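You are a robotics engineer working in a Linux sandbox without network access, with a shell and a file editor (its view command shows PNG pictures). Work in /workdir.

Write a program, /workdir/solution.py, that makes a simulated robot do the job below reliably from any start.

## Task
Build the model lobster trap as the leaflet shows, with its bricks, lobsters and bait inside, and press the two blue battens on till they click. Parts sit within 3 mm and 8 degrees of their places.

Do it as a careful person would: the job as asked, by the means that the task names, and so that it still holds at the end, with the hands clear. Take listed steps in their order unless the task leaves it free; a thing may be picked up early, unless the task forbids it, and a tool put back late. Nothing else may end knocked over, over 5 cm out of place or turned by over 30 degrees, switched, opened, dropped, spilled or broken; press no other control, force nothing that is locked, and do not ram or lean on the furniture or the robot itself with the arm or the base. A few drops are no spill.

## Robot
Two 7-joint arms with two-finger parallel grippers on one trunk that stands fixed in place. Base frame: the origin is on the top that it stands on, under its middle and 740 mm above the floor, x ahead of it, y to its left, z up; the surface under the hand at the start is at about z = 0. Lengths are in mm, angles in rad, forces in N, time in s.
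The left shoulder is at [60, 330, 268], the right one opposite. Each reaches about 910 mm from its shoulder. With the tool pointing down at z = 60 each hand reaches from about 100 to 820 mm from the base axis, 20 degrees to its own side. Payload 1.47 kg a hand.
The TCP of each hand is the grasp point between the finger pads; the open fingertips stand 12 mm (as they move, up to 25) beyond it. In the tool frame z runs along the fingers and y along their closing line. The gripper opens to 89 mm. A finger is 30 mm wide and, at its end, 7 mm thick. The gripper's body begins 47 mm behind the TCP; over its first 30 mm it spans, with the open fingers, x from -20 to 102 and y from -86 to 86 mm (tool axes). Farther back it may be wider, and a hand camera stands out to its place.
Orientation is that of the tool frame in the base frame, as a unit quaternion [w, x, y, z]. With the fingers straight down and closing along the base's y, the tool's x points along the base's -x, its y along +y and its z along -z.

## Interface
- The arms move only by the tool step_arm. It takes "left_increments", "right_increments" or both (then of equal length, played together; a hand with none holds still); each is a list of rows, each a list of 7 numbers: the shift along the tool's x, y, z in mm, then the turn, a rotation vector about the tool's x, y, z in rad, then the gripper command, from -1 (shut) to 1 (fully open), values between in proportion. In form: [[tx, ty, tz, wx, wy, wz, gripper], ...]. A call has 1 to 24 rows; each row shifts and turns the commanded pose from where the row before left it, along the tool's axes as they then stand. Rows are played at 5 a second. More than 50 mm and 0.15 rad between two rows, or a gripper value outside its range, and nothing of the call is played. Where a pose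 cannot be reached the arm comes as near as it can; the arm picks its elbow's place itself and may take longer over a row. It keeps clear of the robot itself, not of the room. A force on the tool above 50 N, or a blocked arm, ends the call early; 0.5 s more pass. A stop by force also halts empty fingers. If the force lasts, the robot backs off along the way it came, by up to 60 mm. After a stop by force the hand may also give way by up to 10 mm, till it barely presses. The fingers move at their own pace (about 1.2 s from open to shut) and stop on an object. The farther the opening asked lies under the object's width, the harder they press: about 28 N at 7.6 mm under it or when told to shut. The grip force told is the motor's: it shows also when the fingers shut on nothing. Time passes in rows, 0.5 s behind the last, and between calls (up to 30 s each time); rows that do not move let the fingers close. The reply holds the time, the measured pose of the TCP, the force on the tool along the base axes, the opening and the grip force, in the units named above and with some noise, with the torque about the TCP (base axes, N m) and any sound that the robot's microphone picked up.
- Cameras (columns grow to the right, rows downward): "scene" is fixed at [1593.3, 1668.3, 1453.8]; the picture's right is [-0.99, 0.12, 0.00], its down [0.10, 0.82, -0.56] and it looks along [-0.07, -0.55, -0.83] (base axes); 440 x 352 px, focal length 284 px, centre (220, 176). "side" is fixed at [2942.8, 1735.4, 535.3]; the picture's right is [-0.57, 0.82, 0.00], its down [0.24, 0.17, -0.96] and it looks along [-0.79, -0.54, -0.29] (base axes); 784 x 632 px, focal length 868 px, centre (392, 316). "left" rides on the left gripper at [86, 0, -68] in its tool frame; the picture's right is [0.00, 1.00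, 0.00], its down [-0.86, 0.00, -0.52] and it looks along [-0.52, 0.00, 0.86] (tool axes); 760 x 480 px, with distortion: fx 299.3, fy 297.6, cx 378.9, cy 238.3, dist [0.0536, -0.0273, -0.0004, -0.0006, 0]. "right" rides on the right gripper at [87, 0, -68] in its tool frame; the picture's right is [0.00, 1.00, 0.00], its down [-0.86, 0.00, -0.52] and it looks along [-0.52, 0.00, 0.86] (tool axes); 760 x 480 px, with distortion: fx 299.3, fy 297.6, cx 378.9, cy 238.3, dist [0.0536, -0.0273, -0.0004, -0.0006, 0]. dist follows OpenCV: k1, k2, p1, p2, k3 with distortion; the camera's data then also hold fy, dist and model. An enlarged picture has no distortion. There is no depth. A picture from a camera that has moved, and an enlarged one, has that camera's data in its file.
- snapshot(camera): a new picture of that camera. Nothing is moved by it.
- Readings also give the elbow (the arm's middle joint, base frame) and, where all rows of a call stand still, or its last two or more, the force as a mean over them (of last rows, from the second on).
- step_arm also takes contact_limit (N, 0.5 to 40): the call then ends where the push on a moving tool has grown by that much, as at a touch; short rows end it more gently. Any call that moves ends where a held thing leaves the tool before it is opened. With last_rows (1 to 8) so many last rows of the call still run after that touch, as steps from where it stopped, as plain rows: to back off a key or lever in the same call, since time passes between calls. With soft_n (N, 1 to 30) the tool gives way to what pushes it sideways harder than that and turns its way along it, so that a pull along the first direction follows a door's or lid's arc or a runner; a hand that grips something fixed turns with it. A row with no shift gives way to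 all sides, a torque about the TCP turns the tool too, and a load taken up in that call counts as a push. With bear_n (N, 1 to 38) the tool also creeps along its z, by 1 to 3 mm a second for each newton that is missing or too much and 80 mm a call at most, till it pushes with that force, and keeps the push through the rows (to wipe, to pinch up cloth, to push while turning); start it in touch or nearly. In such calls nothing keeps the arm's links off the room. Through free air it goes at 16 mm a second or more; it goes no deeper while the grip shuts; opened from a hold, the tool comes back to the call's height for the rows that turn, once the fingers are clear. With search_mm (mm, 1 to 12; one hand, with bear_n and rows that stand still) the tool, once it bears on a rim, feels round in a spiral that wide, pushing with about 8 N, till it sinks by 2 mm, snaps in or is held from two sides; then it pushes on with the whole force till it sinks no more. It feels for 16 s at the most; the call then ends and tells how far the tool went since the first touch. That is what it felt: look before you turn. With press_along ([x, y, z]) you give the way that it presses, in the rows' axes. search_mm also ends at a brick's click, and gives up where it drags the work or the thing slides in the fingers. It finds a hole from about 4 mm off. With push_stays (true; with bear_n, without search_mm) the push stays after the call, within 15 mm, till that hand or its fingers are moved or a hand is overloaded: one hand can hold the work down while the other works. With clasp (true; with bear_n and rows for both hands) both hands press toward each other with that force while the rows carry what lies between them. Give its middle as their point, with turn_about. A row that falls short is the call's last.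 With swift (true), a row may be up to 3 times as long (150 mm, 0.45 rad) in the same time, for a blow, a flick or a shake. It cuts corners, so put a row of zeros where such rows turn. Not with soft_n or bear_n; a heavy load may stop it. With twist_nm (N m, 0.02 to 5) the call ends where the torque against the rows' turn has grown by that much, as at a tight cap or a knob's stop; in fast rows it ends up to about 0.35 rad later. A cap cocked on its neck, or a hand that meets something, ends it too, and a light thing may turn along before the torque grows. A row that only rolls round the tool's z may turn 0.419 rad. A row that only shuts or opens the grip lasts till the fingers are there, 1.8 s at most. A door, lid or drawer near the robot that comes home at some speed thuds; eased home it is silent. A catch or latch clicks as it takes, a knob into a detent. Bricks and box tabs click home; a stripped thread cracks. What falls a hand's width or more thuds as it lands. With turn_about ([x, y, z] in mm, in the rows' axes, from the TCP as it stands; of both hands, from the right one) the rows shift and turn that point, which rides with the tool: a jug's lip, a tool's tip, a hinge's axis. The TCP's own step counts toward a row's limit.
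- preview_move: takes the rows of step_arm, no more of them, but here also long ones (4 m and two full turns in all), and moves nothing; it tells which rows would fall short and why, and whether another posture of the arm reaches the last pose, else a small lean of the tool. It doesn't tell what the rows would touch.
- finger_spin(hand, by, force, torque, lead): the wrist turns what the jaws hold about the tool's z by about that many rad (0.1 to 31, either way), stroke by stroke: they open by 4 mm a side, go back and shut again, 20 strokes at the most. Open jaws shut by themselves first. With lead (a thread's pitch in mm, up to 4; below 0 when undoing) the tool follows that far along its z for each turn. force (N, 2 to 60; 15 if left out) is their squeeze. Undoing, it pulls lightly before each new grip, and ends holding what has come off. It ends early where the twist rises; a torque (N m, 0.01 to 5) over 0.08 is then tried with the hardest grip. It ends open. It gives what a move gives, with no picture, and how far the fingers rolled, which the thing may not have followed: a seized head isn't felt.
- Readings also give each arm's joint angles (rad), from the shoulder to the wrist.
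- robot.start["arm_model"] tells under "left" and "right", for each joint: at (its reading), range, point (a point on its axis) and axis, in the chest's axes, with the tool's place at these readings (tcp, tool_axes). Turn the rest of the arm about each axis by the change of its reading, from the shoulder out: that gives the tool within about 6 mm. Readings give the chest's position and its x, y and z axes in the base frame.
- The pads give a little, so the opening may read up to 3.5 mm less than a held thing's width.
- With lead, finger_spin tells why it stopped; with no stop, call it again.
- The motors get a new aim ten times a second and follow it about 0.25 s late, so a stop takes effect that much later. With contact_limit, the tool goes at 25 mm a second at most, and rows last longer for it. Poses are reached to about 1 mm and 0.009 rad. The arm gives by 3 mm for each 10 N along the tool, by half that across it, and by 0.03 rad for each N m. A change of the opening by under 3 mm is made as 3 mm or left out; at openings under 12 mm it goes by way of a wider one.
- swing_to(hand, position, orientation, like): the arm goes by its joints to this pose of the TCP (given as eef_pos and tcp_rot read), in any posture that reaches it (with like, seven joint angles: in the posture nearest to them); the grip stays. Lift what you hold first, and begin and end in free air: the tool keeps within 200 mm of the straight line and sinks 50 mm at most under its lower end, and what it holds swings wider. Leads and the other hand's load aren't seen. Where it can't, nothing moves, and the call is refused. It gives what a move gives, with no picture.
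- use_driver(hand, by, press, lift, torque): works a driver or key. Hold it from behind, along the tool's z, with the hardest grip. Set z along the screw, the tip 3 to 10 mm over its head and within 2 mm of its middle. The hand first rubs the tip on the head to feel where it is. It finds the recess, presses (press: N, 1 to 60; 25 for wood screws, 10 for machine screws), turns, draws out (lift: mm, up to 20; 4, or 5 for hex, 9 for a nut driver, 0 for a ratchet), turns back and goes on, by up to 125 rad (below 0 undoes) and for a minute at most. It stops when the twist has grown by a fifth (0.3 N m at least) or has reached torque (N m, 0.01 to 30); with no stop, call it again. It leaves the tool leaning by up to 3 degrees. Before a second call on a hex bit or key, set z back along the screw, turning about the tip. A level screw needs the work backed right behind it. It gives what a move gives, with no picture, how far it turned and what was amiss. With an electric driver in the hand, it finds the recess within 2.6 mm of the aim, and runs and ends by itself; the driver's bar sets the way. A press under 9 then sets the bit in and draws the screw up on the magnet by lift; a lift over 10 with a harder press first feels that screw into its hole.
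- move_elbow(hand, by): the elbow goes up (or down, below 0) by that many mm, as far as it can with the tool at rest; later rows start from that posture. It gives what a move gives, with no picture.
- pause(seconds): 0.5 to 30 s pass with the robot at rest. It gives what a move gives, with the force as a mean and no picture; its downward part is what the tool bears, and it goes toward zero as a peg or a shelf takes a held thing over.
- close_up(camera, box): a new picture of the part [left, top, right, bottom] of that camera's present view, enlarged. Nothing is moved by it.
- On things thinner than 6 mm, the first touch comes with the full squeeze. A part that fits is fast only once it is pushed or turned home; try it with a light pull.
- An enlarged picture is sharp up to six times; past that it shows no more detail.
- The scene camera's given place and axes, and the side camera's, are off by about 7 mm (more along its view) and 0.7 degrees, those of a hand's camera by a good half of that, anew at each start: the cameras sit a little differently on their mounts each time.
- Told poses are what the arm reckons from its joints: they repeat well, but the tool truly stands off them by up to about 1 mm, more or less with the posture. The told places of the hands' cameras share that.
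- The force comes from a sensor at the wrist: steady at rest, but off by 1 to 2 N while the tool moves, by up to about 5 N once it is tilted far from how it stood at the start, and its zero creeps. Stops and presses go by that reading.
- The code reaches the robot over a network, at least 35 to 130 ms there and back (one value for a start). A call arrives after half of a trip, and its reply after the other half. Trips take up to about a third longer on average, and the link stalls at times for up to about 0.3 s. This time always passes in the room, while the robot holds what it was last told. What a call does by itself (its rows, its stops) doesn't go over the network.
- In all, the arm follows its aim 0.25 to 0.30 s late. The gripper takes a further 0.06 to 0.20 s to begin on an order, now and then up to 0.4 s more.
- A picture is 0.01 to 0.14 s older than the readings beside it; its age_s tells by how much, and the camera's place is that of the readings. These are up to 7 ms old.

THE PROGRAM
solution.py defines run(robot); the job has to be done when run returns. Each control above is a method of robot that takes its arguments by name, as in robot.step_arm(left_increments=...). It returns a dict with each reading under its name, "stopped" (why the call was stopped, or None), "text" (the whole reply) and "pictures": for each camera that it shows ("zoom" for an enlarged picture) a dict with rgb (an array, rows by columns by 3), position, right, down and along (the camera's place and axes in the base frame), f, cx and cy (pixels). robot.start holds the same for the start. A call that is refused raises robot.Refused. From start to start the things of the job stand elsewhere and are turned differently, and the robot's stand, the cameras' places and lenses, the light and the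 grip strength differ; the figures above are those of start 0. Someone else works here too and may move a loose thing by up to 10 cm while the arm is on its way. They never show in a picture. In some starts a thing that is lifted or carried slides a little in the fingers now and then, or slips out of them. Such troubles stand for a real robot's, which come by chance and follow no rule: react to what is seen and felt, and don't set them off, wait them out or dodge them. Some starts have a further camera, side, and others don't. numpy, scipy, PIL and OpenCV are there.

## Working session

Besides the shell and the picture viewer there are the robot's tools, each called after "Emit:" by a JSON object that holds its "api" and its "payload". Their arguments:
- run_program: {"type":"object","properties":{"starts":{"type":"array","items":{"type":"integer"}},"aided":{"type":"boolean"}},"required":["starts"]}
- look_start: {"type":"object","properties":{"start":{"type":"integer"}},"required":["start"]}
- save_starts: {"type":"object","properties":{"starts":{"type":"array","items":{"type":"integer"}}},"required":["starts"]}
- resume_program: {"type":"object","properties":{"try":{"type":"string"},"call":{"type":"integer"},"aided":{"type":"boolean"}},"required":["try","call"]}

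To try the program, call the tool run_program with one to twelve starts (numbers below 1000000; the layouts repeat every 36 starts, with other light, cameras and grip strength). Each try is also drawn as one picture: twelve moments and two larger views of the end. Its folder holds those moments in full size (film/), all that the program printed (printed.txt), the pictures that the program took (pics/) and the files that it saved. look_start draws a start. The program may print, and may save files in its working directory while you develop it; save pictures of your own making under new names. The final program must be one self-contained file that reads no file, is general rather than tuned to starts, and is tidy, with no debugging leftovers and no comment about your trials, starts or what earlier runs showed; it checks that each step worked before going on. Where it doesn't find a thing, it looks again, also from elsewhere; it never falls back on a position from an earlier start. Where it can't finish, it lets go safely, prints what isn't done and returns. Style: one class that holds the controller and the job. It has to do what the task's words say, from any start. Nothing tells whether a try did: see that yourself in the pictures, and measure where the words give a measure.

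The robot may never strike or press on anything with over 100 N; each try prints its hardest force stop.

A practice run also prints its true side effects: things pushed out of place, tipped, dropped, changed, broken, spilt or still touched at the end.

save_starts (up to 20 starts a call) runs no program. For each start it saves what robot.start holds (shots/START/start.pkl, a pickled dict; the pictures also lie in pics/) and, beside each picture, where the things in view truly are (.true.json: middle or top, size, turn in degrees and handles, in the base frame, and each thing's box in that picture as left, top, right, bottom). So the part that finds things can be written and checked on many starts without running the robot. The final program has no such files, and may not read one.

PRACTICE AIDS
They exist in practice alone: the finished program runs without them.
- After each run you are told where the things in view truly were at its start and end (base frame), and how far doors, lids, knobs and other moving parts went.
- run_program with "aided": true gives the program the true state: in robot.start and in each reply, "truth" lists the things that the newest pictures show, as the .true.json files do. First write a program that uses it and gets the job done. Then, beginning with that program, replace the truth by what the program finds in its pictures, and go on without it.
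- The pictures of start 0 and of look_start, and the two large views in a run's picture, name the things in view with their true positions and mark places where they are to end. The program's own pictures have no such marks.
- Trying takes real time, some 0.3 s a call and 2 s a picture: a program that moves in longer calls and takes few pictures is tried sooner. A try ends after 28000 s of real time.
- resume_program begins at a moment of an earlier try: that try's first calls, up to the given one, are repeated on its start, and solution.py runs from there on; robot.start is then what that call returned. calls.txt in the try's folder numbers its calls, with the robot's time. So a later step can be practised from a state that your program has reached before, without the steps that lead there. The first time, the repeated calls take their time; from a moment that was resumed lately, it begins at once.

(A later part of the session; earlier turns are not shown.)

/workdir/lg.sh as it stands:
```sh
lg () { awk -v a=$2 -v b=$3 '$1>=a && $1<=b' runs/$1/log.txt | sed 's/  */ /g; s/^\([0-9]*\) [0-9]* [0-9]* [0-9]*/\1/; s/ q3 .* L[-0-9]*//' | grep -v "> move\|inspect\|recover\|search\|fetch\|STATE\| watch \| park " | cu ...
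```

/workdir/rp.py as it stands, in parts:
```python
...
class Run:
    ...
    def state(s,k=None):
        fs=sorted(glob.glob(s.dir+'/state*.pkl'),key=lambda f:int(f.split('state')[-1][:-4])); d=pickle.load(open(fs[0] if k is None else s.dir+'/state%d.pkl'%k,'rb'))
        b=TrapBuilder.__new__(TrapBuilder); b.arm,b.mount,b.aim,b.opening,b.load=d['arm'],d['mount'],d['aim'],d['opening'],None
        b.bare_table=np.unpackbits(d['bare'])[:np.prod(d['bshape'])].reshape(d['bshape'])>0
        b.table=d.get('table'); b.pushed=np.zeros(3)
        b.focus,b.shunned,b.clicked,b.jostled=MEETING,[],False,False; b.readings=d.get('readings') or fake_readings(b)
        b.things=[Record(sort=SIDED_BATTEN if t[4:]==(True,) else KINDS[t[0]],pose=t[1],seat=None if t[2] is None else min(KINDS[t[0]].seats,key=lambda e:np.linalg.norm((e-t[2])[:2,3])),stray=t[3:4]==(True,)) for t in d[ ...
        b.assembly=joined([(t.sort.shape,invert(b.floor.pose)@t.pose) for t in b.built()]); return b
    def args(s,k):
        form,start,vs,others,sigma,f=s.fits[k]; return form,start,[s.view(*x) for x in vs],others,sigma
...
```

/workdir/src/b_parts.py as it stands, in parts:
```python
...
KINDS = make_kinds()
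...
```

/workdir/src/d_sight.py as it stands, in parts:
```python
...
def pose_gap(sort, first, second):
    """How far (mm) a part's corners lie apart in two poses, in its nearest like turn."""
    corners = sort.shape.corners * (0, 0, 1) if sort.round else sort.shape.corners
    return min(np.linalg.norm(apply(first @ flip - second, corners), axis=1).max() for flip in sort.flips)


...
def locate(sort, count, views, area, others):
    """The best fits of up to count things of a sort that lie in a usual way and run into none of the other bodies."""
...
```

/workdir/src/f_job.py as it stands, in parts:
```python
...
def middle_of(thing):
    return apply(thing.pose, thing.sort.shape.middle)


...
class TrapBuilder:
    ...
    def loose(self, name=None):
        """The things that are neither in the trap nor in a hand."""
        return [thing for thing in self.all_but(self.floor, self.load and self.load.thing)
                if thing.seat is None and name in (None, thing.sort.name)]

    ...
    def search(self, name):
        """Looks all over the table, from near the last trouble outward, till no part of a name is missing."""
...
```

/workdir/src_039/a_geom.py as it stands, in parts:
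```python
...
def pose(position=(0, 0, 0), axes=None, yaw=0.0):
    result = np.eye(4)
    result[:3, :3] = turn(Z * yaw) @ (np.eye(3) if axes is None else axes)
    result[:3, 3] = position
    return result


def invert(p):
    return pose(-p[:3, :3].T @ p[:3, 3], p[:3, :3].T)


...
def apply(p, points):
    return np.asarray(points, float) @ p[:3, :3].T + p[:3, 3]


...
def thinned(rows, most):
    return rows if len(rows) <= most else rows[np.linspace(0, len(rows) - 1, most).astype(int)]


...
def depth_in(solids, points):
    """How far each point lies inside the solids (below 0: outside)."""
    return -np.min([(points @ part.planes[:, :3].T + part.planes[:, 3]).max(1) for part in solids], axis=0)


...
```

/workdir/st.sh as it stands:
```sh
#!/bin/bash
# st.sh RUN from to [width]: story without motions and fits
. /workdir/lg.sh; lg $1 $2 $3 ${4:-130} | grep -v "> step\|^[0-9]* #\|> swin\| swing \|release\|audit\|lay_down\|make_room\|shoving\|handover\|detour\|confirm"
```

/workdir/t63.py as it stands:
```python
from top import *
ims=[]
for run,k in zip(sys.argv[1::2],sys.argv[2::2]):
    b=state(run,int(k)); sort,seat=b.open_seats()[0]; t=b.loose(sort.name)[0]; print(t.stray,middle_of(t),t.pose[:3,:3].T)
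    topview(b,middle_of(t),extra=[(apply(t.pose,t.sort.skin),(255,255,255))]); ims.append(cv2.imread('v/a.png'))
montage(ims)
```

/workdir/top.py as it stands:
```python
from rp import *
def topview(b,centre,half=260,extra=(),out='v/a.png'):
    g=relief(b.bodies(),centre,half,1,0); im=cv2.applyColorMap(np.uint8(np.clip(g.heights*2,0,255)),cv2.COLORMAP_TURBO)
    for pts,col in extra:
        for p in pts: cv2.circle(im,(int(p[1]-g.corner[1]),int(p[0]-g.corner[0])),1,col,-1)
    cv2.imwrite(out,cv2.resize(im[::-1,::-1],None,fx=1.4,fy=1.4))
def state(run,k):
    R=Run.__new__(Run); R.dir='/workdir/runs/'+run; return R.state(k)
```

```bash
cd /workdir && cat > t71.py <<'E'
import glob,re
tot=0;runs=0
for f in sorted(glob.glob('runs/0[2-4]*/log.txt')):
    L=open(f).read().split('\n')
    if not any('survey' in l for l in L[:3]) or L[0].split()[0]!='0': continue
    runs+=1; out=[]
    for i,l in enumerate(L):
        if 'slipped' in l and not any('FORCED' in x for x in L[max(0,i-6):i]):
            j=max(k for k in range(i) if '> s' in L[k] or '> m' in L[k])
            js=[k for k in range(max(0,i-8),i) if 'left the tool' in L[k]]; j=js[0] if js else j
            z=re.search(r'\[([^\]]*)\]',L[j])[1].split()[2]; row=re.search(r'in row (\d+)',L[j])
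            ctx=[x.split()[4] for x in L[:j] if len(x.split())>4 and x.split()[4] in('pick','insert','lower','hand_over','set_down','recover')][-1]
            out.append('%s/%s/z%.0f/r%s'%(re.search('the (.*) slipped',l)[1].replace(' ',''),ctx,float(z),row[1] if row else '-'))
    tot+=len(out)
    if out: print(*out,end=' ')
print('\n',tot,runs)
E
python t71.py
```

```text
buoy/insert/z190/r10 buoy/insert/z173/r6 sidepanel/pick/z160/r8 brick/pick/z170/r12 buoy/recover/z173/r24 endframe/pick/z238/r11 lath/pick/z158/r10 brick/pick/z81/r6 brick/pick/z98/r7 lobster/pick/z78/r6 lath/insert/z167/r10 lath/pick/z110/r8 sidepanel/pick/z198/r10 buoy/insert/z191/r6 brick/pick/z112/r8 brick/pick/z173/r12 netframe/insert/z242/r9 lath/pick/z158/r10 netframe/pick/z160/r12 lath/pick/z98/r7 lath/pick/z168/r11 lath/pick/z121/r8 brick/pick/z171/r12 sidepanel/pick/z238/r12 sidepanel/pick/z181/r9 sidepanel/pick/z236/r12 endframe/pick/z222/r10 brick/pick/z94/r7 netframe/pick/z203/r10 lath/pick/z167/r11 netframe/pick/z242/r12 lath/pick/z167/r11 batten/insert/z166/r6 batten/insert/z167/r10 brick/pick/z74/r5 lobster/insert/z72/r22 sidepanel/pick/z192/r9 endframe/pick/z146/r7 buoy/set_down/z55/r1 sidepanel/pick/z165/r8 lobster/lower/z56/r4 lath/pick/z167/r11 batten/pick/z166/r11 lobster/pick/z53/r3 lobster/pick/z55/r3 endframe/pick/z174/r8 lath/pick/z163/r10 brick/pick/z138/r9 lobster/pick/z66/r4 lobster/insert/z175/r16 brick/pick/z159/r10 lath/pick/z167/r11 lobster/insert/z147/r6 lath/pick/z92/r8 batten/pick/z159/r10 netframe/pick/z156/r7 
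 56 122
```

```bash
cd /workdir && n=$(grep "FORCED DROP" runs/044_start327/log.txt | tail -1 | cut -d' ' -f1); ./st.sh 044_start327 $n $((n+50)) | head -30; k=$(ls runs/044_start327/state* | sed 's/.*state//; s/.pkl//' | sort -n | tail -1); python t63.py 044_start327 $k; for r in 325 330; do grep -B2 "leant" runs/044_start$r/log.txt | grep -v " #" | sed 's/  */ /g; s/^\([0-9]*\) [0-9]* [0-9]* [0-9]*/\1/; s/ e \[[^]]*\]//' | cut -c1-200; done
```

```text
575 insert
575 FORCED DROP
578 SETBACK the batten slipped out of the fingers
580 review [309.4 66.8 236.1]
591 locate #260 batten [179, 180, 181] 0.91/1.00[120. 214. 24.]
591 plan none
591 HINDRANCES batten []
591 HINDRANCES batten None
591 SETBACK the fingers can't get at the batten or its seat
593 review [121.04 212.88 22.98]
599 plan none
599 HINDRANCES batten []
599 HINDRANCES batten None
599 SETBACK the fingers can't get at the batten or its seat
601 review [121.34 212.38 23.05]
607 plan none
607 HINDRANCES batten []
607 HINDRANCES batten None
607 SETBACK the fingers can't get at the batten or its seat
609 review [121.6 212.25 23.07]
615 plan none
615 HINDRANCES batten []
615 HINDRANCES batten None
615 SETBACK the fingers can't get at the batten or its seat
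617 review [121.35 212.48 23.25]
623 plan none
623 HINDRANCES batten []
623 HINDRANCES batten None
623 SETBACK the fingers can't get at the batten or its seat
625 review [121.53 212.13 23.26]
False [121.65 212.19  23.49] [[ 0.71  0.71  0.  ]
 [-0.71  0.71 -0.  ]
 [-0.    0.    1.  ]]
165 > step l 8 [510.3 152.7 344.6] F [-0.1 -0.3 0.1] g 34.3 q3 -0.30 q7 1.85 L61 
166 > step l 4 [510.9 152.9 356.5] F [-0.1 -0.3 -0.2] g 34.3 q3 -0.30 q7 1.84 L60 
167 > swin l 0 [630.5 332.1 342.3] F [-0.1 0. 0.1] g 34.3 q3 0.69 q7 1.65 L32 the left upper arm leant on something, up to 4 N
--
169 > step r 18 [559.8 -93. 166.3] F [ 0.1 -0.4 0.5] g 88.8 q3 -0.12 q7 0.89 L49 
171 > step l 21 8 [689.2 331.4 51.1] F [-0.1 0.1 0.3] g 34.3 q3 0.55 q7 1.77 L25 the left upper arm leant on something, up to 7 N
173 > step l 2 8 [689.3 332.8 46.1] F [ 0.1 0. -0.3] g 34.3 q3 0.55 q7 1.77 L25 
174 > step l 4 8 [690.2 332.4 32.9] F [-0.3 -0.2 0. ] g 34.3 q3 0.53 q7 1.77 L24 the left upper arm leant on something, up to 6 N
143 SETBACK the fingers didn't get hold of the lobster
143 recover
144 > step l 20 8 [477.4 644.1 114.7] F [ 0. 0.5 -0.7] g 30.7 q3 -0.17 q7 -1.81 L-5 the left upper arm leant on something, up to 14 N
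145 > step l 9 [477.4 643.9 171. ] F [-0.2 0.6 -0.3] g 30.7 q3 -0.16 q7 -1.81 L-4 the left upper arm leant on something, up to 15 N
```

View /workdir/v/a.png

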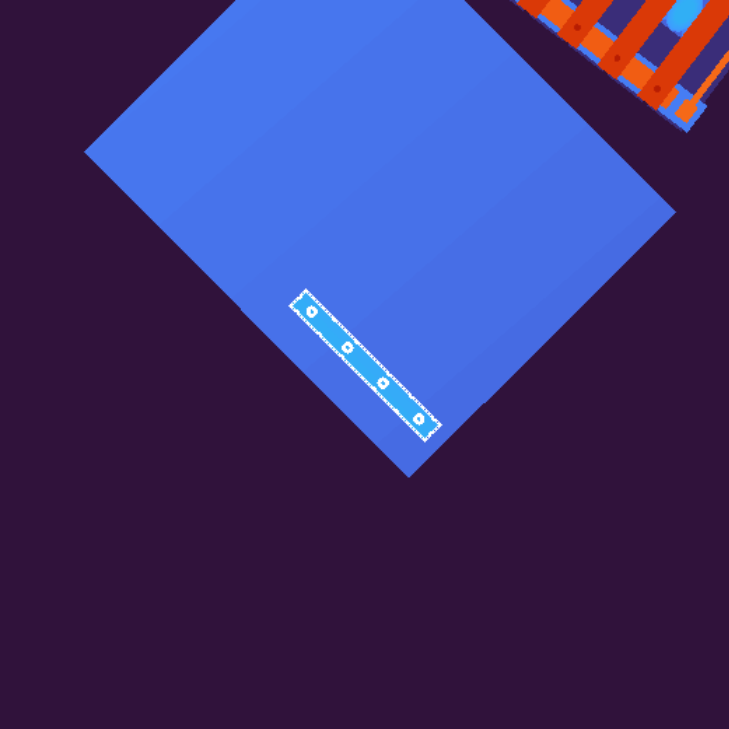

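```bash
cd /workdir && grep -n "batten" runs/044_start327/log.txt | head -24 | sed 's/  */ /g' | cut -c1-200; python - <<'E'
from rp import *
R=Run.__new__(Run); R.dir='/workdir/runs/044_start327'
for k in (591,599):
    b=R.state(k)
    for t in b.loose('batten'): print(k,t.stray,middle_of(t),t.pose[:3,0])
E
grep -h "plan.*117\.\|plan none" runs/0[23]*_start{3,23,39,59,75,111,131,147,183,219,239,255}/log.txt 2>/dev/null | sed 's/  */ /g' | cut -c1-150 | tail -12
```

```text
67:53 133 54 379 locate #18 batten [12, 13, 14] 0.88/0.99[121. 213. 23.] 0.78/0.71[157. 177. 24.] 0.46/0.63[149. 170. 8.]
68:53 133 56 391 locate #19 batten [15, 16, 17] 0.16/0.00[728. -93. 25.] 0.14/0.00[ 658. -154. 25.] 0.11/0.00[ 693. -124. 23.]
92:66 193 62 481 TO DROP ['lobster', 'batten', 'lath', 'net frame', 'buoy']
874:535 1159 215 2095 #232 batten [163, 164, 165] sh 0.88 ti 1.00 n 536 d [-0.25 0.18 0.12] deg [ 0.03 -0. -0.07]
875:535 1159 215 2095 #233 batten [163, 164, 165] sh 0.80 ti 0.92 n 638 d [-0.35 0.17 -0.04] deg [ 0.03 -0. 0.06]
932:563 1213 222 2187 search batten
933:563 1213 222 2187 fetch batten [-115. 0. 112.]
943:568 1228 224 2203 watch left batten [533.86 -93.65 122. ] [ -0. 0. -15.99]
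944:569 1228 224 2204 #256 batten [177] sh 0.92 ti 1.00 n 198 d [-0.23 -0.47 0.05] deg [ 0.03 -0.02 -0.14]
946:571 1232 224 2210 #257 batten [178] sh 0.86 ti 1.00 n 198 d [-0.09 -0.19 0.18] deg [ 0.05 -0.04 -0.09]
956:578 1245 224 2233 SETBACK the batten slipped out of the fingers
974:591 1272 230 2270 locate #260 batten [179, 180, 181] 0.91/1.00[120. 214. 24.]
976:591 1272 230 2270 search batten
977:591 1272 230 2270 fetch batten [-115. 0. 112.]
980:591 1272 232 2274 HINDRANCES batten []
982:591 1272 233 2275 HINDRANCES batten None
983:591 1272 233 2275 SETBACK the fingers can't get at the batten or its seat
992:599 1292 233 2298 #261 batten [182, 183, 184] sh 0.82 ti 1.00 n 492 d [ 0.3 -0.5 0.07] deg [-0.02 -0.02 -0.25]
994:599 1292 234 2299 #263 batten [182, 183, 184] sh 0.96 ti 1.00 n 436 d [ 0.59 -0.79 0.21] deg [-8.4 -8.67 -0. ]
996:599 1292 234 2299 search batten
997:599 1292 234 2299 fetch batten [-115. 0. 112.]
1000:599 1292 236 2302 HINDRANCES batten []
1002:599 1292 237 2302 HINDRANCES batten None
1003:599 1292 237 2302 SETBACK the fingers can't get at the batten or its seat
591 False [121.04 212.88  22.98] [ 0.7   0.71 -0.  ]
591 True [119.93 214.32  23.55] [0.71 0.7  0.01]
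599 False [121.34 212.38  23.05] [ 0.71  0.71 -0.  ]
599 True [120.52 213.53  23.76] [0.71 0.71 0.01]
452 928 97 1956 plan right 4.1 16 26 [119.94 211.95 23.74] z [ 0. 0. -1.] to [388.46 -81.1 117. ] z [-0. -0. -1.] True
453 959 116 2044 plan right 1.4 16 26 [156.2 177.68 23.01] z [ 0. 0. -1.] to [532.7 -95.94 117. ] z [-0. 0. -1.] True
489 1023 119 2189 plan right 4.18 16 26 [121.19 213.01 23.13] z [-0. -0. -1.] to [349.29 44.3 117. ] z [-0. 0. -1.] True
540 1172 205 1899 plan right 2.13 16 26 [156.59 175.03 24.4 ] z [ 0.26 0.1 -0.96] to [530.78 -97. 117. ] z [ 0.16 0.2 -0.97] True
578 1246 242 2089 plan right 4.1 16 26 [120.1 211.39 23.4 ] z [-0. -0. -1.] to [350.39 45.26 117. ] z [-0. 0. -1.] True
449 913 180 1681 plan right 2.25 16 26 [155.52 175.94 24.85] z [ 0.08 -0.08 -0.99] to [535.24 -92.81 117. ] z [-0. 0. -1.] True
471 966 183 1745 plan right 0.74 16 26 [240.14 126.29 22.99] z [ 0. 0. -1.] to [535.24 -92.81 117. ] z [-0. 0. -1.] True
515 1046 219 1931 plan right 4.16 16 26 [119.79 212.17 23.49] z [-0. 0. -1.] to [351.2 45.22 117. ] z [-0. 0. -1.] True
427 900 118 1561 plan right 2.47 16 26 [155.14 177.26 24.92] z [ 0.25 0.12 -0.96] to [533.1 97.78 117. ] z [-0.2 0.16 -0.97] True
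472 989 151 1785 plan right 4.11 16 26 [119.43 212.73 24.51] z [-0.01 0.01 -1. ] to [387.29 -80.29 117. ] z [-0. -0. -1.] True
499 1077 157 1894 plan right 1.51 16 26 [152.67 186.34 24.55] z [-0.1 0.07 -0.99] to [387.29 -80.29 117. ] z [ 0. -0. -1.] True
521 1133 163 1973 plan right 0.56 16 26 [255.24 75.59 23.38] z [-0. 0. -1.] to [387.3 -80.03 117. ] z [-0. -0. -1.] True
```

```bash
cd /workdir && wc -l src/*.py && sed -n 440,600p src/f_job.py
```

```text
   202 src/a_geom.py
   153 src/b_parts.py
   215 src/c_arm.py
   652 src/d_sight.py
   227 src/e_plan.py
  1166 src/f_job.py
   128 src/z_dev.py
  2743 total
        self.mount, where = mount_errors(sights, where)
        self.move_floor(where)
        for view in views:
            view.pose = twisted(view.told, self.mount[view.hand])

    def inset(self, point):
        """How far a point lies inside the table's outline."""
        return cv2.pointPolygonTest(np.float32(self.table), (float(point[0]), float(point[1])), True)

    def in_trap(self, point, margin=0):
        return (np.abs(apply(invert(self.floor.pose), point)) < np.abs(self.assembly.corners).max(0) + margin)[:2].all()

    def touches_trap(self, thing):
        return any(self.in_trap(point, 15) for point in apply(thing.pose, thinned(thing.sort.skin, 100)))

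    def area_round(self, point, radius):
        """The part of the table round a point."""
        disc = np.float32((point + circle(radius, 12))[:, :2])
        size, outline = cv2.intersectConvexConvex(disc, np.float32(self.table))
        return outline.reshape(-1, 2) if size > radius ** 2 / 2 else disc

    def find_floor(self, views, area, least=0.3):
        """Looks for the trap in an area and tells whether it is there."""
        fits = locate(kind("floor", self.assembly, usual=[pose()]), 1, views, area, [])
        if not fits or fits[0].share < least:
            return False
        self.floor = self.floor or self.note(KINDS["floor"], fits[0].pose)
        self.move_floor(fits[0].pose)
        return True

    def missing(self, name):
        return STOCK[name] - sum(thing.sort.name == name for thing in self.things)

    def gather(self, scenes, names, least=SEEN, fallen=False):
        """Looks in scenes (views, area) for the missing things of these names. Gives the doubtful finds."""
        added, finds = True, []
        while added:
            others, added, finds = [(form, where, 0) for form, where in self.bodies()], [], []
            for sort in map(KINDS.get, names):
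                for views, area in [scene for scene in scenes if scene[0] and self.missing(sort.name)]:
                    fits = [fit for fit in locate(sort, self.missing(sort.name), views, area, others)
                            if not self.in_trap(apply(fit.pose, sort.shape.middle))]
                    if fallen and sort.seats and not (fits and grade(fits[0]) > SURE + 0.1):
                        fits += locate_fallen(sort, views, area, others)
                    finds += [(sort, fit) for fit in fits if self.inset(apply(fit.pose, sort.shape.middle)) > 10]
            # an end frame has nearly all the edges of the net frame, so it gets the first claim on a place
            finds.sort(key=lambda find: 0.08 * (find[0].name == "net frame") - grade(find[1]))
            for sort, fit in finds:
                if self.missing(sort.name) and grade(fit) > (SURE if added else least) and \
                        not overlap(sort.shape, fit.pose, added):
                    added.append((sort.shape, self.note(sort, fit.pose, fallen).pose))
        return [Record(sort=sort, pose=fit.pose) for sort, fit in finds if sort.seats and grade(fit) > GONE]

    def survey(self):
        """Finds the trap's floor, the trays, the leaflet and the parts."""
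        self.forget(self.loose())
        wide = self.overview()
        self.table = table_outline(wide, REACH)
        if not self.find_floor(wide, self.table):
            raise Setback("the trap's floor isn't to be seen")
        self.calibrate(wide)
        self.gather([(wide, self.table)], FIXTURES)
        self.calibrate(wide + [view for hand in HANDS for view in self.inspect(middle_of(self.floor), 160, 2, [hand])])
        self.bare_table = plan_view(wide, REACH, 0, ("table",))[..., 2] > 0.1
        scenes = [(self.inspect(middle_of(tray), 230), self.area_round(middle_of(tray), 340))
                  for tray in self.loose("tray")]
        self.forget(self.loose("tray"))
        self.gather(scenes, PARTS)
        self.gather(scenes, ("tray",))
        self.gather([(wide, self.table)], ("tray",))

    def review(self, point, radius=200, count=3, least=SURE):
        """Looks afresh at all that stands round a point, and more closely at a doubtful find."""
        point = np.r_[point[:2], 20]
        views = self.inspect(point, radius, count)
        if not views:
            return
        scenes = [(views, self.area_round(point, radius + 60))]
        if np.linalg.norm((middle_of(self.floor) - point)[:2]) < radius + 50:
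            fit = self.fit_trap(views, 3, self.floor.pose)
            wider = self.area_round(point, radius + 150)
            if fit.share > 0.5 or not self.find_floor(views, wider, max(fit.share + 0.1, 0.4)):
                self.move_floor(fit.pose if fit.share > 0.35 else self.floor.pose)
        near = [thing for thing in self.loose() if np.linalg.norm((middle_of(thing) - point)[:2]) < radius]
        gone = [thing for thing in near
                if not (self.refind(thing, views) if thing.stray else self.refit(thing, views, 2))]
        self.forget(gone)
        self.gather(scenes, FIXTURES)
        for thing in gone:
            if thing.sort.name in FIXTURES and self.missing(thing.sort.name):
                self.things.append(thing)
        doubtful = self.gather(scenes, PARTS, least, True)
        if doubtful and least == SURE:
            self.review(middle_of(doubtful[0]), doubtful[0].sort.shape.radius + 55, 4, (SEEN + SURE) / 2)
        if self.jostled and least == SURE and self.in_trap(point):
            self.audit(views)

    def fit_seated(self, thing, start, views):
        form = thing.sort.shape
        return fit_pose(form, start, views, self.screens(middle_of(thing), thing),
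                        doubt(start, 2, 2.5, 2 / form.radius, 3 / form.radius, form.middle))

    def audit(self, views):
        """Once nothing loose can lie on the trap: forgets the fitted parts that two looks don't show in their seats."""
        def sits(part, sights):
            fit = self.fit_seated(part, part.pose, sights)
            shift = apply(fit.pose, part.sort.shape.middle) - middle_of(part)
            return not sights or (grade(fit) > GONE and np.linalg.norm(shift) < 4)

        if any(map(self.missing, PARTS)) or any(self.touches_trap(thing) for thing in self.loose() if thing.sort.seats):
            return
        for thing in self.fitted():
            if not (clicked_home(thing) or self.lying_over(thing, thing.pose) or sits(thing, views)
                    or sits(thing, self.inspect(middle_of(thing), thing.sort.shape.radius + 55, 4))):
                self.set_seat(thing, None)
                self.forget([thing])
        self.jostled = False

    def refit(self, thing, views, shift):
        """Corrects a standing thing's place from views, and tells whether they show it there."""
        fit = fit_pose(thing.sort.shape, thing.pose, views, self.screens(middle_of(thing), thing),
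                       standing_doubt(thing.sort, thing.pose, shift, False))
        if grade(fit) > SEEN:
            thing.pose = fit.pose
        return grade(fit) > SEEN

    def refind(self, thing, views):
        """The same for a thing that may have shifted or tipped in any way."""
        form, others = thing.sort.shape, self.screens(middle_of(thing), thing)
        fit = settle(thing.sort, fit_pose(form, thing.pose, views, others, free_doubt(form, 3)), views, others)
        thing.pose = fit.pose
        return grade(fit) > SURE

    def search(self, name):
        """Looks all over the table, from near the last trouble outward, till no part of a name is missing."""
        spots = [np.array([x, y, 0.0]) for x in (270, 560) for y in (-460, -150, 150, 460) if self.inset((x, y)) > -100]
        for count in (3, 4):
            for spot in sorted(spots, key=lambda each: np.linalg.norm(each - self.focus)):
                if self.missing(name):
                    self.review(spot, count=count)
        if self.missing(name):
            raise DeadEnd(f"one {name} isn't to be found")

    # ------------------------------------------------------------ choosing how to move a part

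    def stance(self, thing, where, among=None, gone=()):
        grounds = grounds_at(self.bodies(thing, *gone), apply(where, thing.sort.shape.middle))
        return stance(thing.sort, where, grounds, self.tall(), self.arm, self.shunned, among)

    def grippable(self, thing, where, among=None, gone=()):
        there = self.stance(thing, where, among, gone)
        return any(transfers(thing.sort, there, there, HANDS))

    def table_room(self, thing):
        """For each cell of the table, how far it is from anything but one thing; the way to the edge counts half."""
        rows, columns = self.bare_table.shape
        heights = relief(self.bodies(thing) + [(TRUNK, pose())], REACH.min(0) + 760, 760, CELL, 0).heights
        empty = self.bare_table.T & (heights[:columns, :rows] == 0)
        inside = cv2.fillConvexPoly(np.uint8(0 * self.bare_table), np.int32((self.table - REACH.min(0)) / CELL), 1).T
        room, inset = (cv2.distanceTransform(np.uint8(mask), cv2.DIST_L2, 5) * CELL for mask in (empty, inside))
        return np.minimum(room, 5 + inset / 2)
```

```bash
cd /workdir && grep -n "def " src/d_sight.py && cat t66.py
```

```text
15:def view_of(picture, blockers):
23:def edge_field(smooth):
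31:def edge_map(view, level):
38:def colour_cast(views):
47:def colour_table(colours):
49:    def shade(hue, saturation):
59:def colour_map(view, colours):
69:def sample(image, pixels):
73:def project(view, points):
80:def in_picture(view, points):
85:def hidden(eye, points, bodies):
87:    def passing(start, rays, middle, reach):
104:def facing_edges(form, eye):
111:def mouths(edges):
116:def visible_edges(view, form, where, others, most):
125:def visible_inner(view, form, where, others):
131:def pixel_slopes(view, where, local):
139:def edge_normals(slopes, edges):
143:def doubled(normals):
149:def evened(slopes):
155:def pose_scores(form, where, twists, views, others, blur):
179:def search_pose(form, start, views, others, sigma):
195:def nearest_edges(view, colours, pixels, normals, spread):
214:def edge_equations(view, form, where, index, spread_mm):
226:def found_share(sets):
233:def fit_pose(form, start, views, others, sigma):
256:def insight(form, where, eye, bodies):
266:def level_variance(form, evidence):
272:def doubt(where, shift, rise, spin, tilt, about=None):
287:def free_pixels(view):
298:def plan_view(views, area, z, colours):
318:def table_outline(views, area):
328:def top_view(form, rest):
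341:def sightings(form, rest, period, views, area, most, blur):
368:def pose_gap(sort, first, second):
374:def overlap(form, where, bodies, share=0.02):
386:def standing_doubt(sort, where, shift, loose):
393:def free_doubt(form, shift):
400:def held_doubt(sort, tool, held, slide, aside):
410:def grade(fit):
414:def best_rival(sort, fit, views, others):
418:    def best(moves):
431:def settle(sort, fit, views, others):
453:def period_of(sort, rest):
461:def locate(sort, count, views, area, others):
481:def best_apart(form, fits, others):
494:def as_seen(body, views, others):
503:def unexplained(view, form, area, others):
525:def spread_of(form):
531:def spun(axes, vectors):
535:def come_to_rest(form, places, axes, ground, rng):
552:def rough_scores(form, middles, axes, views, maps, blur, most):
578:def locate_fallen(sort, views, area, others):
586:    def dropped(places):
590:    def ranked(batches, softness, most):
599:    def overturned(places, turned):
604:    def plausible(where):
628:def mount_errors(sights, floor):
641:    def unpacked(values):
646:    def misses(values):
from rp import *
R=Run(sys.argv[1]); sort=KINDS[sys.argv[2]]
for k in map(int,sys.argv[4:]):
    _,start,vs,others,area=R.args(k)
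    r=locate_fallen(sort,vs,area,others) if sys.argv[3]=='f' else locate(sort,1,vs,area,others)
    for f in r[:1]: print(k,apply(f.pose,sort.shape.middle),f.pose[:3,2],f.share,f.tint,f.count,getattr(f,'fresh',0),[len(visible_edges(v,sort.shape,f.pose,others,400)) for v in vs])
```

```bash
cd /workdir && sed -n 365,502p src/d_sight.py && sed -n 578,627p src/d_sight.py && grep -n "def bodies" -A8 src/f_job.py && grep -n "def note" -A12 src/f_job.py
```

```text
    return sorted(found, key=lambda item: -item[0])


def pose_gap(sort, first, second):
    """How far (mm) a part's corners lie apart in two poses, in its nearest like turn."""
    corners = sort.shape.corners * (0, 0, 1) if sort.round else sort.shape.corners
    return min(np.linalg.norm(apply(first @ flip - second, corners), axis=1).max() for flip in sort.flips)


def overlap(form, where, bodies, share=0.02):
    """Whether more than a share of a shape, without its pegs, runs well into one of the bodies, or it hugs one."""
    points = np.vstack([form.inner, thinned(form.edges[:, :3], 300)])
    points = apply(where, points[points[:, 2] >= 0])
    for body, place, *_ in bodies:
        if np.linalg.norm(apply(place, body.middle) - apply(where, form.middle)) < body.radius + form.radius:
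            depth = depth_in(body.solids, apply(invert(place), points))
            if (depth > 1.5).mean() > share or (depth > -2).mean() > 0.6:
                return True
    return False


def standing_doubt(sort, where, shift, loose):
    """The sigma of a thing on the table; a loose one may also lean."""
    spin = 0 if sort.round and abs(where[2, 2]) > 0.9 else min(1.3 * shift / sort.shape.radius, 0.2)
    rise, tilt = (4, min(7 / sort.shape.radius, 0.25)) if loose else (0.3, 0.004)
    return doubt(where, shift, rise, spin, tilt, sort.shape.middle)


def free_doubt(form, shift):
    """The sigma of a shape whose points may be off by about a distance in any way."""
    sigma = np.diag(np.r_[np.full(3, shift), np.minimum(shift / spread_of(form), 0.25)])
    sigma[:3, 3:] = np.cross(form.middle, sigma[3:, 3:]).T
    return sigma


def held_doubt(sort, tool, held, slide, aside):
    """The sigma of a part that may have slid down between the pads, or aside; held is its pose in the tool's axes."""
    wobble = 0.04 if sort.name == "lobster" else 0.01
    pitch = max(slide, aside) * min(1.5 / sort.shape.radius, 0.025)
    ways = np.array([Z, tool[2, :3] * (1, 0, 1)]) * slide
    scales = np.diag([0, 0, 0, wobble, pitch, wobble])
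    scales[:3, :3] = np.linalg.cholesky(np.diag([aside, 0.6, 0.5]) ** 2 + ways.T @ ways / 2)
    return doubt(held, 1, 1, 1, 1, invert(held)[:3, 3]) @ scales


def grade(fit):
    return fit.share + 0.4 * min(fit.tint, 1.5 * fit.share)


def best_rival(sort, fit, views, others):
    """Also tries the poses that look much like a fit: a block slid or rolled, another part the other way up."""
    form, centre = sort.shape, sort.shape.edges[:, :3].mean(0)

    def best(moves):
        starts = [fit.pose @ pose(centre) @ move @ pose(-centre) for move in moves]
        fits = [fit] + [fit_pose(form, start, views, others, free_doubt(form, 3)) for start in starts]
        return max(fits, key=lambda each: grade(each) + 0.008 * len(moves) * (each is fit))

    block = len(sort.flips) == 4 and fit.tint > 0.5
    if block and form.radius > 60 and 0.1 < fit.share < 0.5:
        fit = best([pose(X * side * slide) for side in SIDES for slide in range(10, 60, 10)])
    if block and 0.3 < fit.share < 0.8:
        fit = best([pose(axes=turn(X * k * np.pi / 6)) for k in range(1, 6)])
    return best([pose(axes=turn(X * np.pi))]) if len(form.solids) > 1 and fit.share > 0.3 else fit


def settle(sort, fit, views, others):
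    """A freely fitted part, refitted as lying in one of its resting ways where the views allow that."""
    fit = best_rival(sort, fit, views, others)
    middle, options = apply(fit.pose, sort.shape.middle), []
    for rest in sort.usual + sort.rests:
        for flip in sort.flips:
            axes = (fit.pose @ flip)[:3, :3]
            if sort.round and abs(rest[2, 2]) < 0.5:
                axes = axes @ turn(Z * (np.arctan2(axes[2, 1], axes[2, 0]) - np.arctan2(rest[2, 1], rest[2, 0])))
            up = axes @ rest[2, :3]
            height = apply(rest, sort.shape.middle)[2]
            if up[2] > 0.97 and abs(height - middle[2]) < 4:
                axes = turn(unit(np.cross(up, Z)) * np.arccos(min(up[2], 1))) @ axes
                options.append((up[2], pose(np.r_[middle[:2], height] - axes @ sort.shape.middle, axes)))
    if options:
        start = max(options, key=lambda option: option[0])[1]
        flat = fit_pose(sort.shape, start, views, others, standing_doubt(sort, start, 1.5, False))
        if grade(flat) > grade(fit) - 0.04:
            return flat
    return fit


def period_of(sort, rest):
    """The turn about the vertical after which a resting thing looks the same again; 0 if it always does."""
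    if sort.round and abs(rest[2, 2]) > 0.9:
        return 0
    likes = ((rest @ flip @ invert(rest))[:3, :3] for flip in sort.flips)
    return np.pi if any(np.allclose(axes, turn(Z * np.pi), atol=0.01) for axes in likes) else 2 * np.pi


def locate(sort, count, views, area, others):
    """The best fits of up to count things of a sort that lie in a usual way and run into none of the other bodies."""
    form, starts = sort.shape, []
    blur, shift = (0.6, 3.5 if sort.round else 2.4) if sort.seats else (1.8, 13)
    for rest in sort.usual:
        picked = []
        for score, where in sightings(form, rest, period_of(sort, rest), views, area, 3 * count + 6, blur)[:300]:
            if all(pose_gap(sort, where, earlier) > 8 + 0.1 * form.radius for _, earlier in picked):
                if not overlap(form, where, others):
                    picked.append((score, where))
                    if len(picked) == 2 * count + 2:
                        break
        starts += picked
    loose, fits = form.radius < 75 and form.colours != WOOD, []
    for _, where in sorted(starts, key=lambda start: -start[0])[:3 * count + 3]:
        fit = fit_pose(form, where, views, others, standing_doubt(sort, where, shift, loose))
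        fits.append(settle(sort, fit, views, others) if loose else fit)
    return best_apart(form, fits, others)


def best_apart(form, fits, others):
    """The fits that run neither into the other bodies nor into better fits, the best first.
    A part that shows very clearly may have pushed a body aside."""
    chosen = []
    for fit in sorted(fits, key=grade, reverse=True):
        share = 0.25 if fit.share > 0.7 else 0.02
        if not overlap(form, fit.pose, others + [(form, earlier.pose) for earlier in chosen], share):
            chosen.append(fit)
    return chosen


# ---------------------------------------------------------------- finding a part that has fallen

def as_seen(body, views, others):
    """A body as the views show it, since a standing wooden one leans in its holes when something lies against it."""
    form, where, growth = body
    if form.colours != WOOD or form.corners[:, 2].min() > -1:
        return body
    fit = fit_pose(form, where, views, [each for each in others if each is not body], doubt(where, 1, 0.5, 0.005, 0.05))
    return form, fit.pose if fit.share > 0.5 and fit.count > 100 else where, growth


def locate_fallen(sort, views, area, others):
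    """The best fits of a part that lies in any way on the table or on the other bodies."""
    form, rng, count = sort.shape, np.random.default_rng(0), 12000
    low, high, blur = area.min(0), area.max(0), min(5, form.radius / 10)
    others = [as_seen(body, views, others) for body in others]
    ground = relief([each[:2] for each in others], (low + high) / 2, (high - low).max() / 2 + form.radius + 30, 3, 1.5)
    maps = [unexplained(view, form, area, others) for view in views]

    def dropped(places):
        return come_to_rest(form, places, np.float32(Rotation.from_quat(rng.normal(size=(len(places), 4))).as_matrix()),
                            ground, rng)

    def ranked(batches, softness, most):
        """The best of each set of like poses."""
        scores = np.concatenate([rough_scores(form, *batch, views, maps, softness, most) for batch in batches])
        order = np.argsort(-scores)
        places, turned = (np.concatenate(each)[order[:count]] for each in zip(*batches))
        keys = np.rint(np.c_[places / (4 * blur), 3 * turned[..., 2], 3 * turned[..., 0] * (not sort.round)])
        best = np.sort(np.unique(keys, axis=0, return_index=True)[1])[:2000]
        return places[best], turned[best]

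    def overturned(places, turned):
        offset = np.float32(form.edges[:, :3].mean(0) - form.middle)
        flipped = [spun(turned, axis * np.pi) for axis in (X, Y, Z)]
        return [(places + (turned - each) @ offset, each) for each in flipped]

    def plausible(where):
        """Whether a pose lies above the table and accounts for something that no other body does."""
        score = rough_scores(form, np.float32([apply(where, form.middle)]), where[None, :3, :3], views, maps, 1, 240)
        return score[0] > 0.12 and apply(where, form.corners)[:, 2].min() > -4

    throws = int(np.prod(high - low) / 3e4) + 1
    middles, axes = ranked([dropped(rng.uniform(low, high, (count, 2))) for _ in range(throws)], 5, 48)
    nearby = middles[np.arange(count) % 60, :2] + rng.uniform(-4, 4, (count, 2))
    middles, axes = ranked([(middles, axes), dropped(nearby)], blur, 240)
    for kept, step in ((400, blur), (200, 0.7 * blur), (100, 0.5 * blur), (60, 0.3 * blur), (40, 0.2 * blur)):
        parents = np.arange(count // 2) % min(kept, len(axes))
        shifts, turns = np.float32(rng.normal(size=(2, len(parents), 3)) * step * rng.random((len(parents), 1)))
        varied = middles[parents] + shifts, spun(axes[parents], turns / spread_of(form))
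        middles, axes = ranked([varied] + overturned(middles[:kept], axes[:kept]), 0.7 * step, 240)
    starts = []
    for middle, turned in zip(middles[:60], map(upright, axes)):
        where = pose(middle - turned @ form.middle, turned)
        if all(pose_gap(sort, where, earlier) > 5 for earlier in starts):
            starts.append(where)
    fits = [fit_pose(form, where, views, others, free_doubt(form, 2)) for where in starts[:int(4 + 400 / form.radius)]]
    fits = [settle(sort, fit, views, others) for fit in sorted(fits, key=grade)[-3:]]
    return best_apart(form, [fit for fit in fits if plausible(np.float32(fit.pose))], others)


125:    def bodies(self, *skipped):
126-        """Shapes and poses of the things that stand somewhere, but for the skipped ones."""
127-        return [(thing.sort.shape, thing.pose) for thing in self.all_but(*skipped, self.load and self.load.thing)]
128-
129-    def screens(self, point, *skipped):
130-        """The bodies that may hide something near a point."""
131-        return [(form, where, 0) for form, where in self.bodies(*skipped)
132-                if np.linalg.norm(apply(where, form.middle) - point) < form.radius + 220]
133-
151:    def note(self, sort, where, stray=False):
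152-        self.things.append(Record(sort=sort, pose=where, seat=None, stray=stray))
153-        return self.things[-1]
154-
155-    def forget(self, things):
156-        self.things = self.all_but(*things)
157-
158-    def move_floor(self, where):
159-        self.floor.pose = levelled(where)
160-        for thing in self.fitted():
161-            thing.pose = self.floor.pose @ thing.seat
162-
163-    def set_seat(self, thing, seat):
```

```bash
cd /workdir && python t66.py 044_start327 batten l 260
```

```text
260 [119.93 214.32  23.55] [ 0.35 -0.37  0.86] 0.9070420344566009 0.996078431372549 321 0 [168, 0, 119]
```

```bash
cd /workdir && cat > t67.py <<'E'
from rp import *
R=Run('044_start327'); sort=KINDS['batten']
_,start,vs,others,area=R.args(260)
r=locate(sort,1,vs,area,others)[0]
form=sort.shape
print(form.radius,len(form.solids),np.ptp(form.corners,axis=0),len(form.inner))
for body,place,*_ in others:
    if np.linalg.norm(apply(place,body.middle)-apply(r.pose,form.middle))<60:
        points = np.vstack([form.inner, thinned(form.edges[:, :3], 300)])
        print(len(points),(points[:,2]>=0).sum())
        points = apply(r.pose, points[points[:, 2] >= 0])
        d=depth_in(body.solids, apply(invert(place), points))
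        print(apply(place,body.middle),place[:3,2],body.radius,(d>1.5).mean(),(d>-2).mean(),(d>-4).mean(),pose_gap(sort,place,r.pose))
E
python t67.py; ./st.sh 044_start327 250 275 200 | head -50
```

```text
68.32185009204595 1 [135.44  15.44   9.44] 16
316 316
[121.04 212.88  22.98] [ 0. -0.  1.] 68.32185009204595 0.12341772151898735 0.5791139240506329 0.9525316455696202 6.900387479329473
252 DONE brick
252 plan right 0.32 5 15 [ 583.23 -303.91 51.84] z [ 0. 0. -1.] to [490.83 39.29 54. ] z [-0. 0. -1.] True
252 pick True
262 insert
269 lower [489.19 40.45 104.88] False
275 DONE side panel
275 plan right 0.45 5 15 [ 620.22 -270.51 51.78] z [ 0. 0. -1.] to [393.82 -87.55 54. ] z [-0. 0. -1.] True
275 pick True
```

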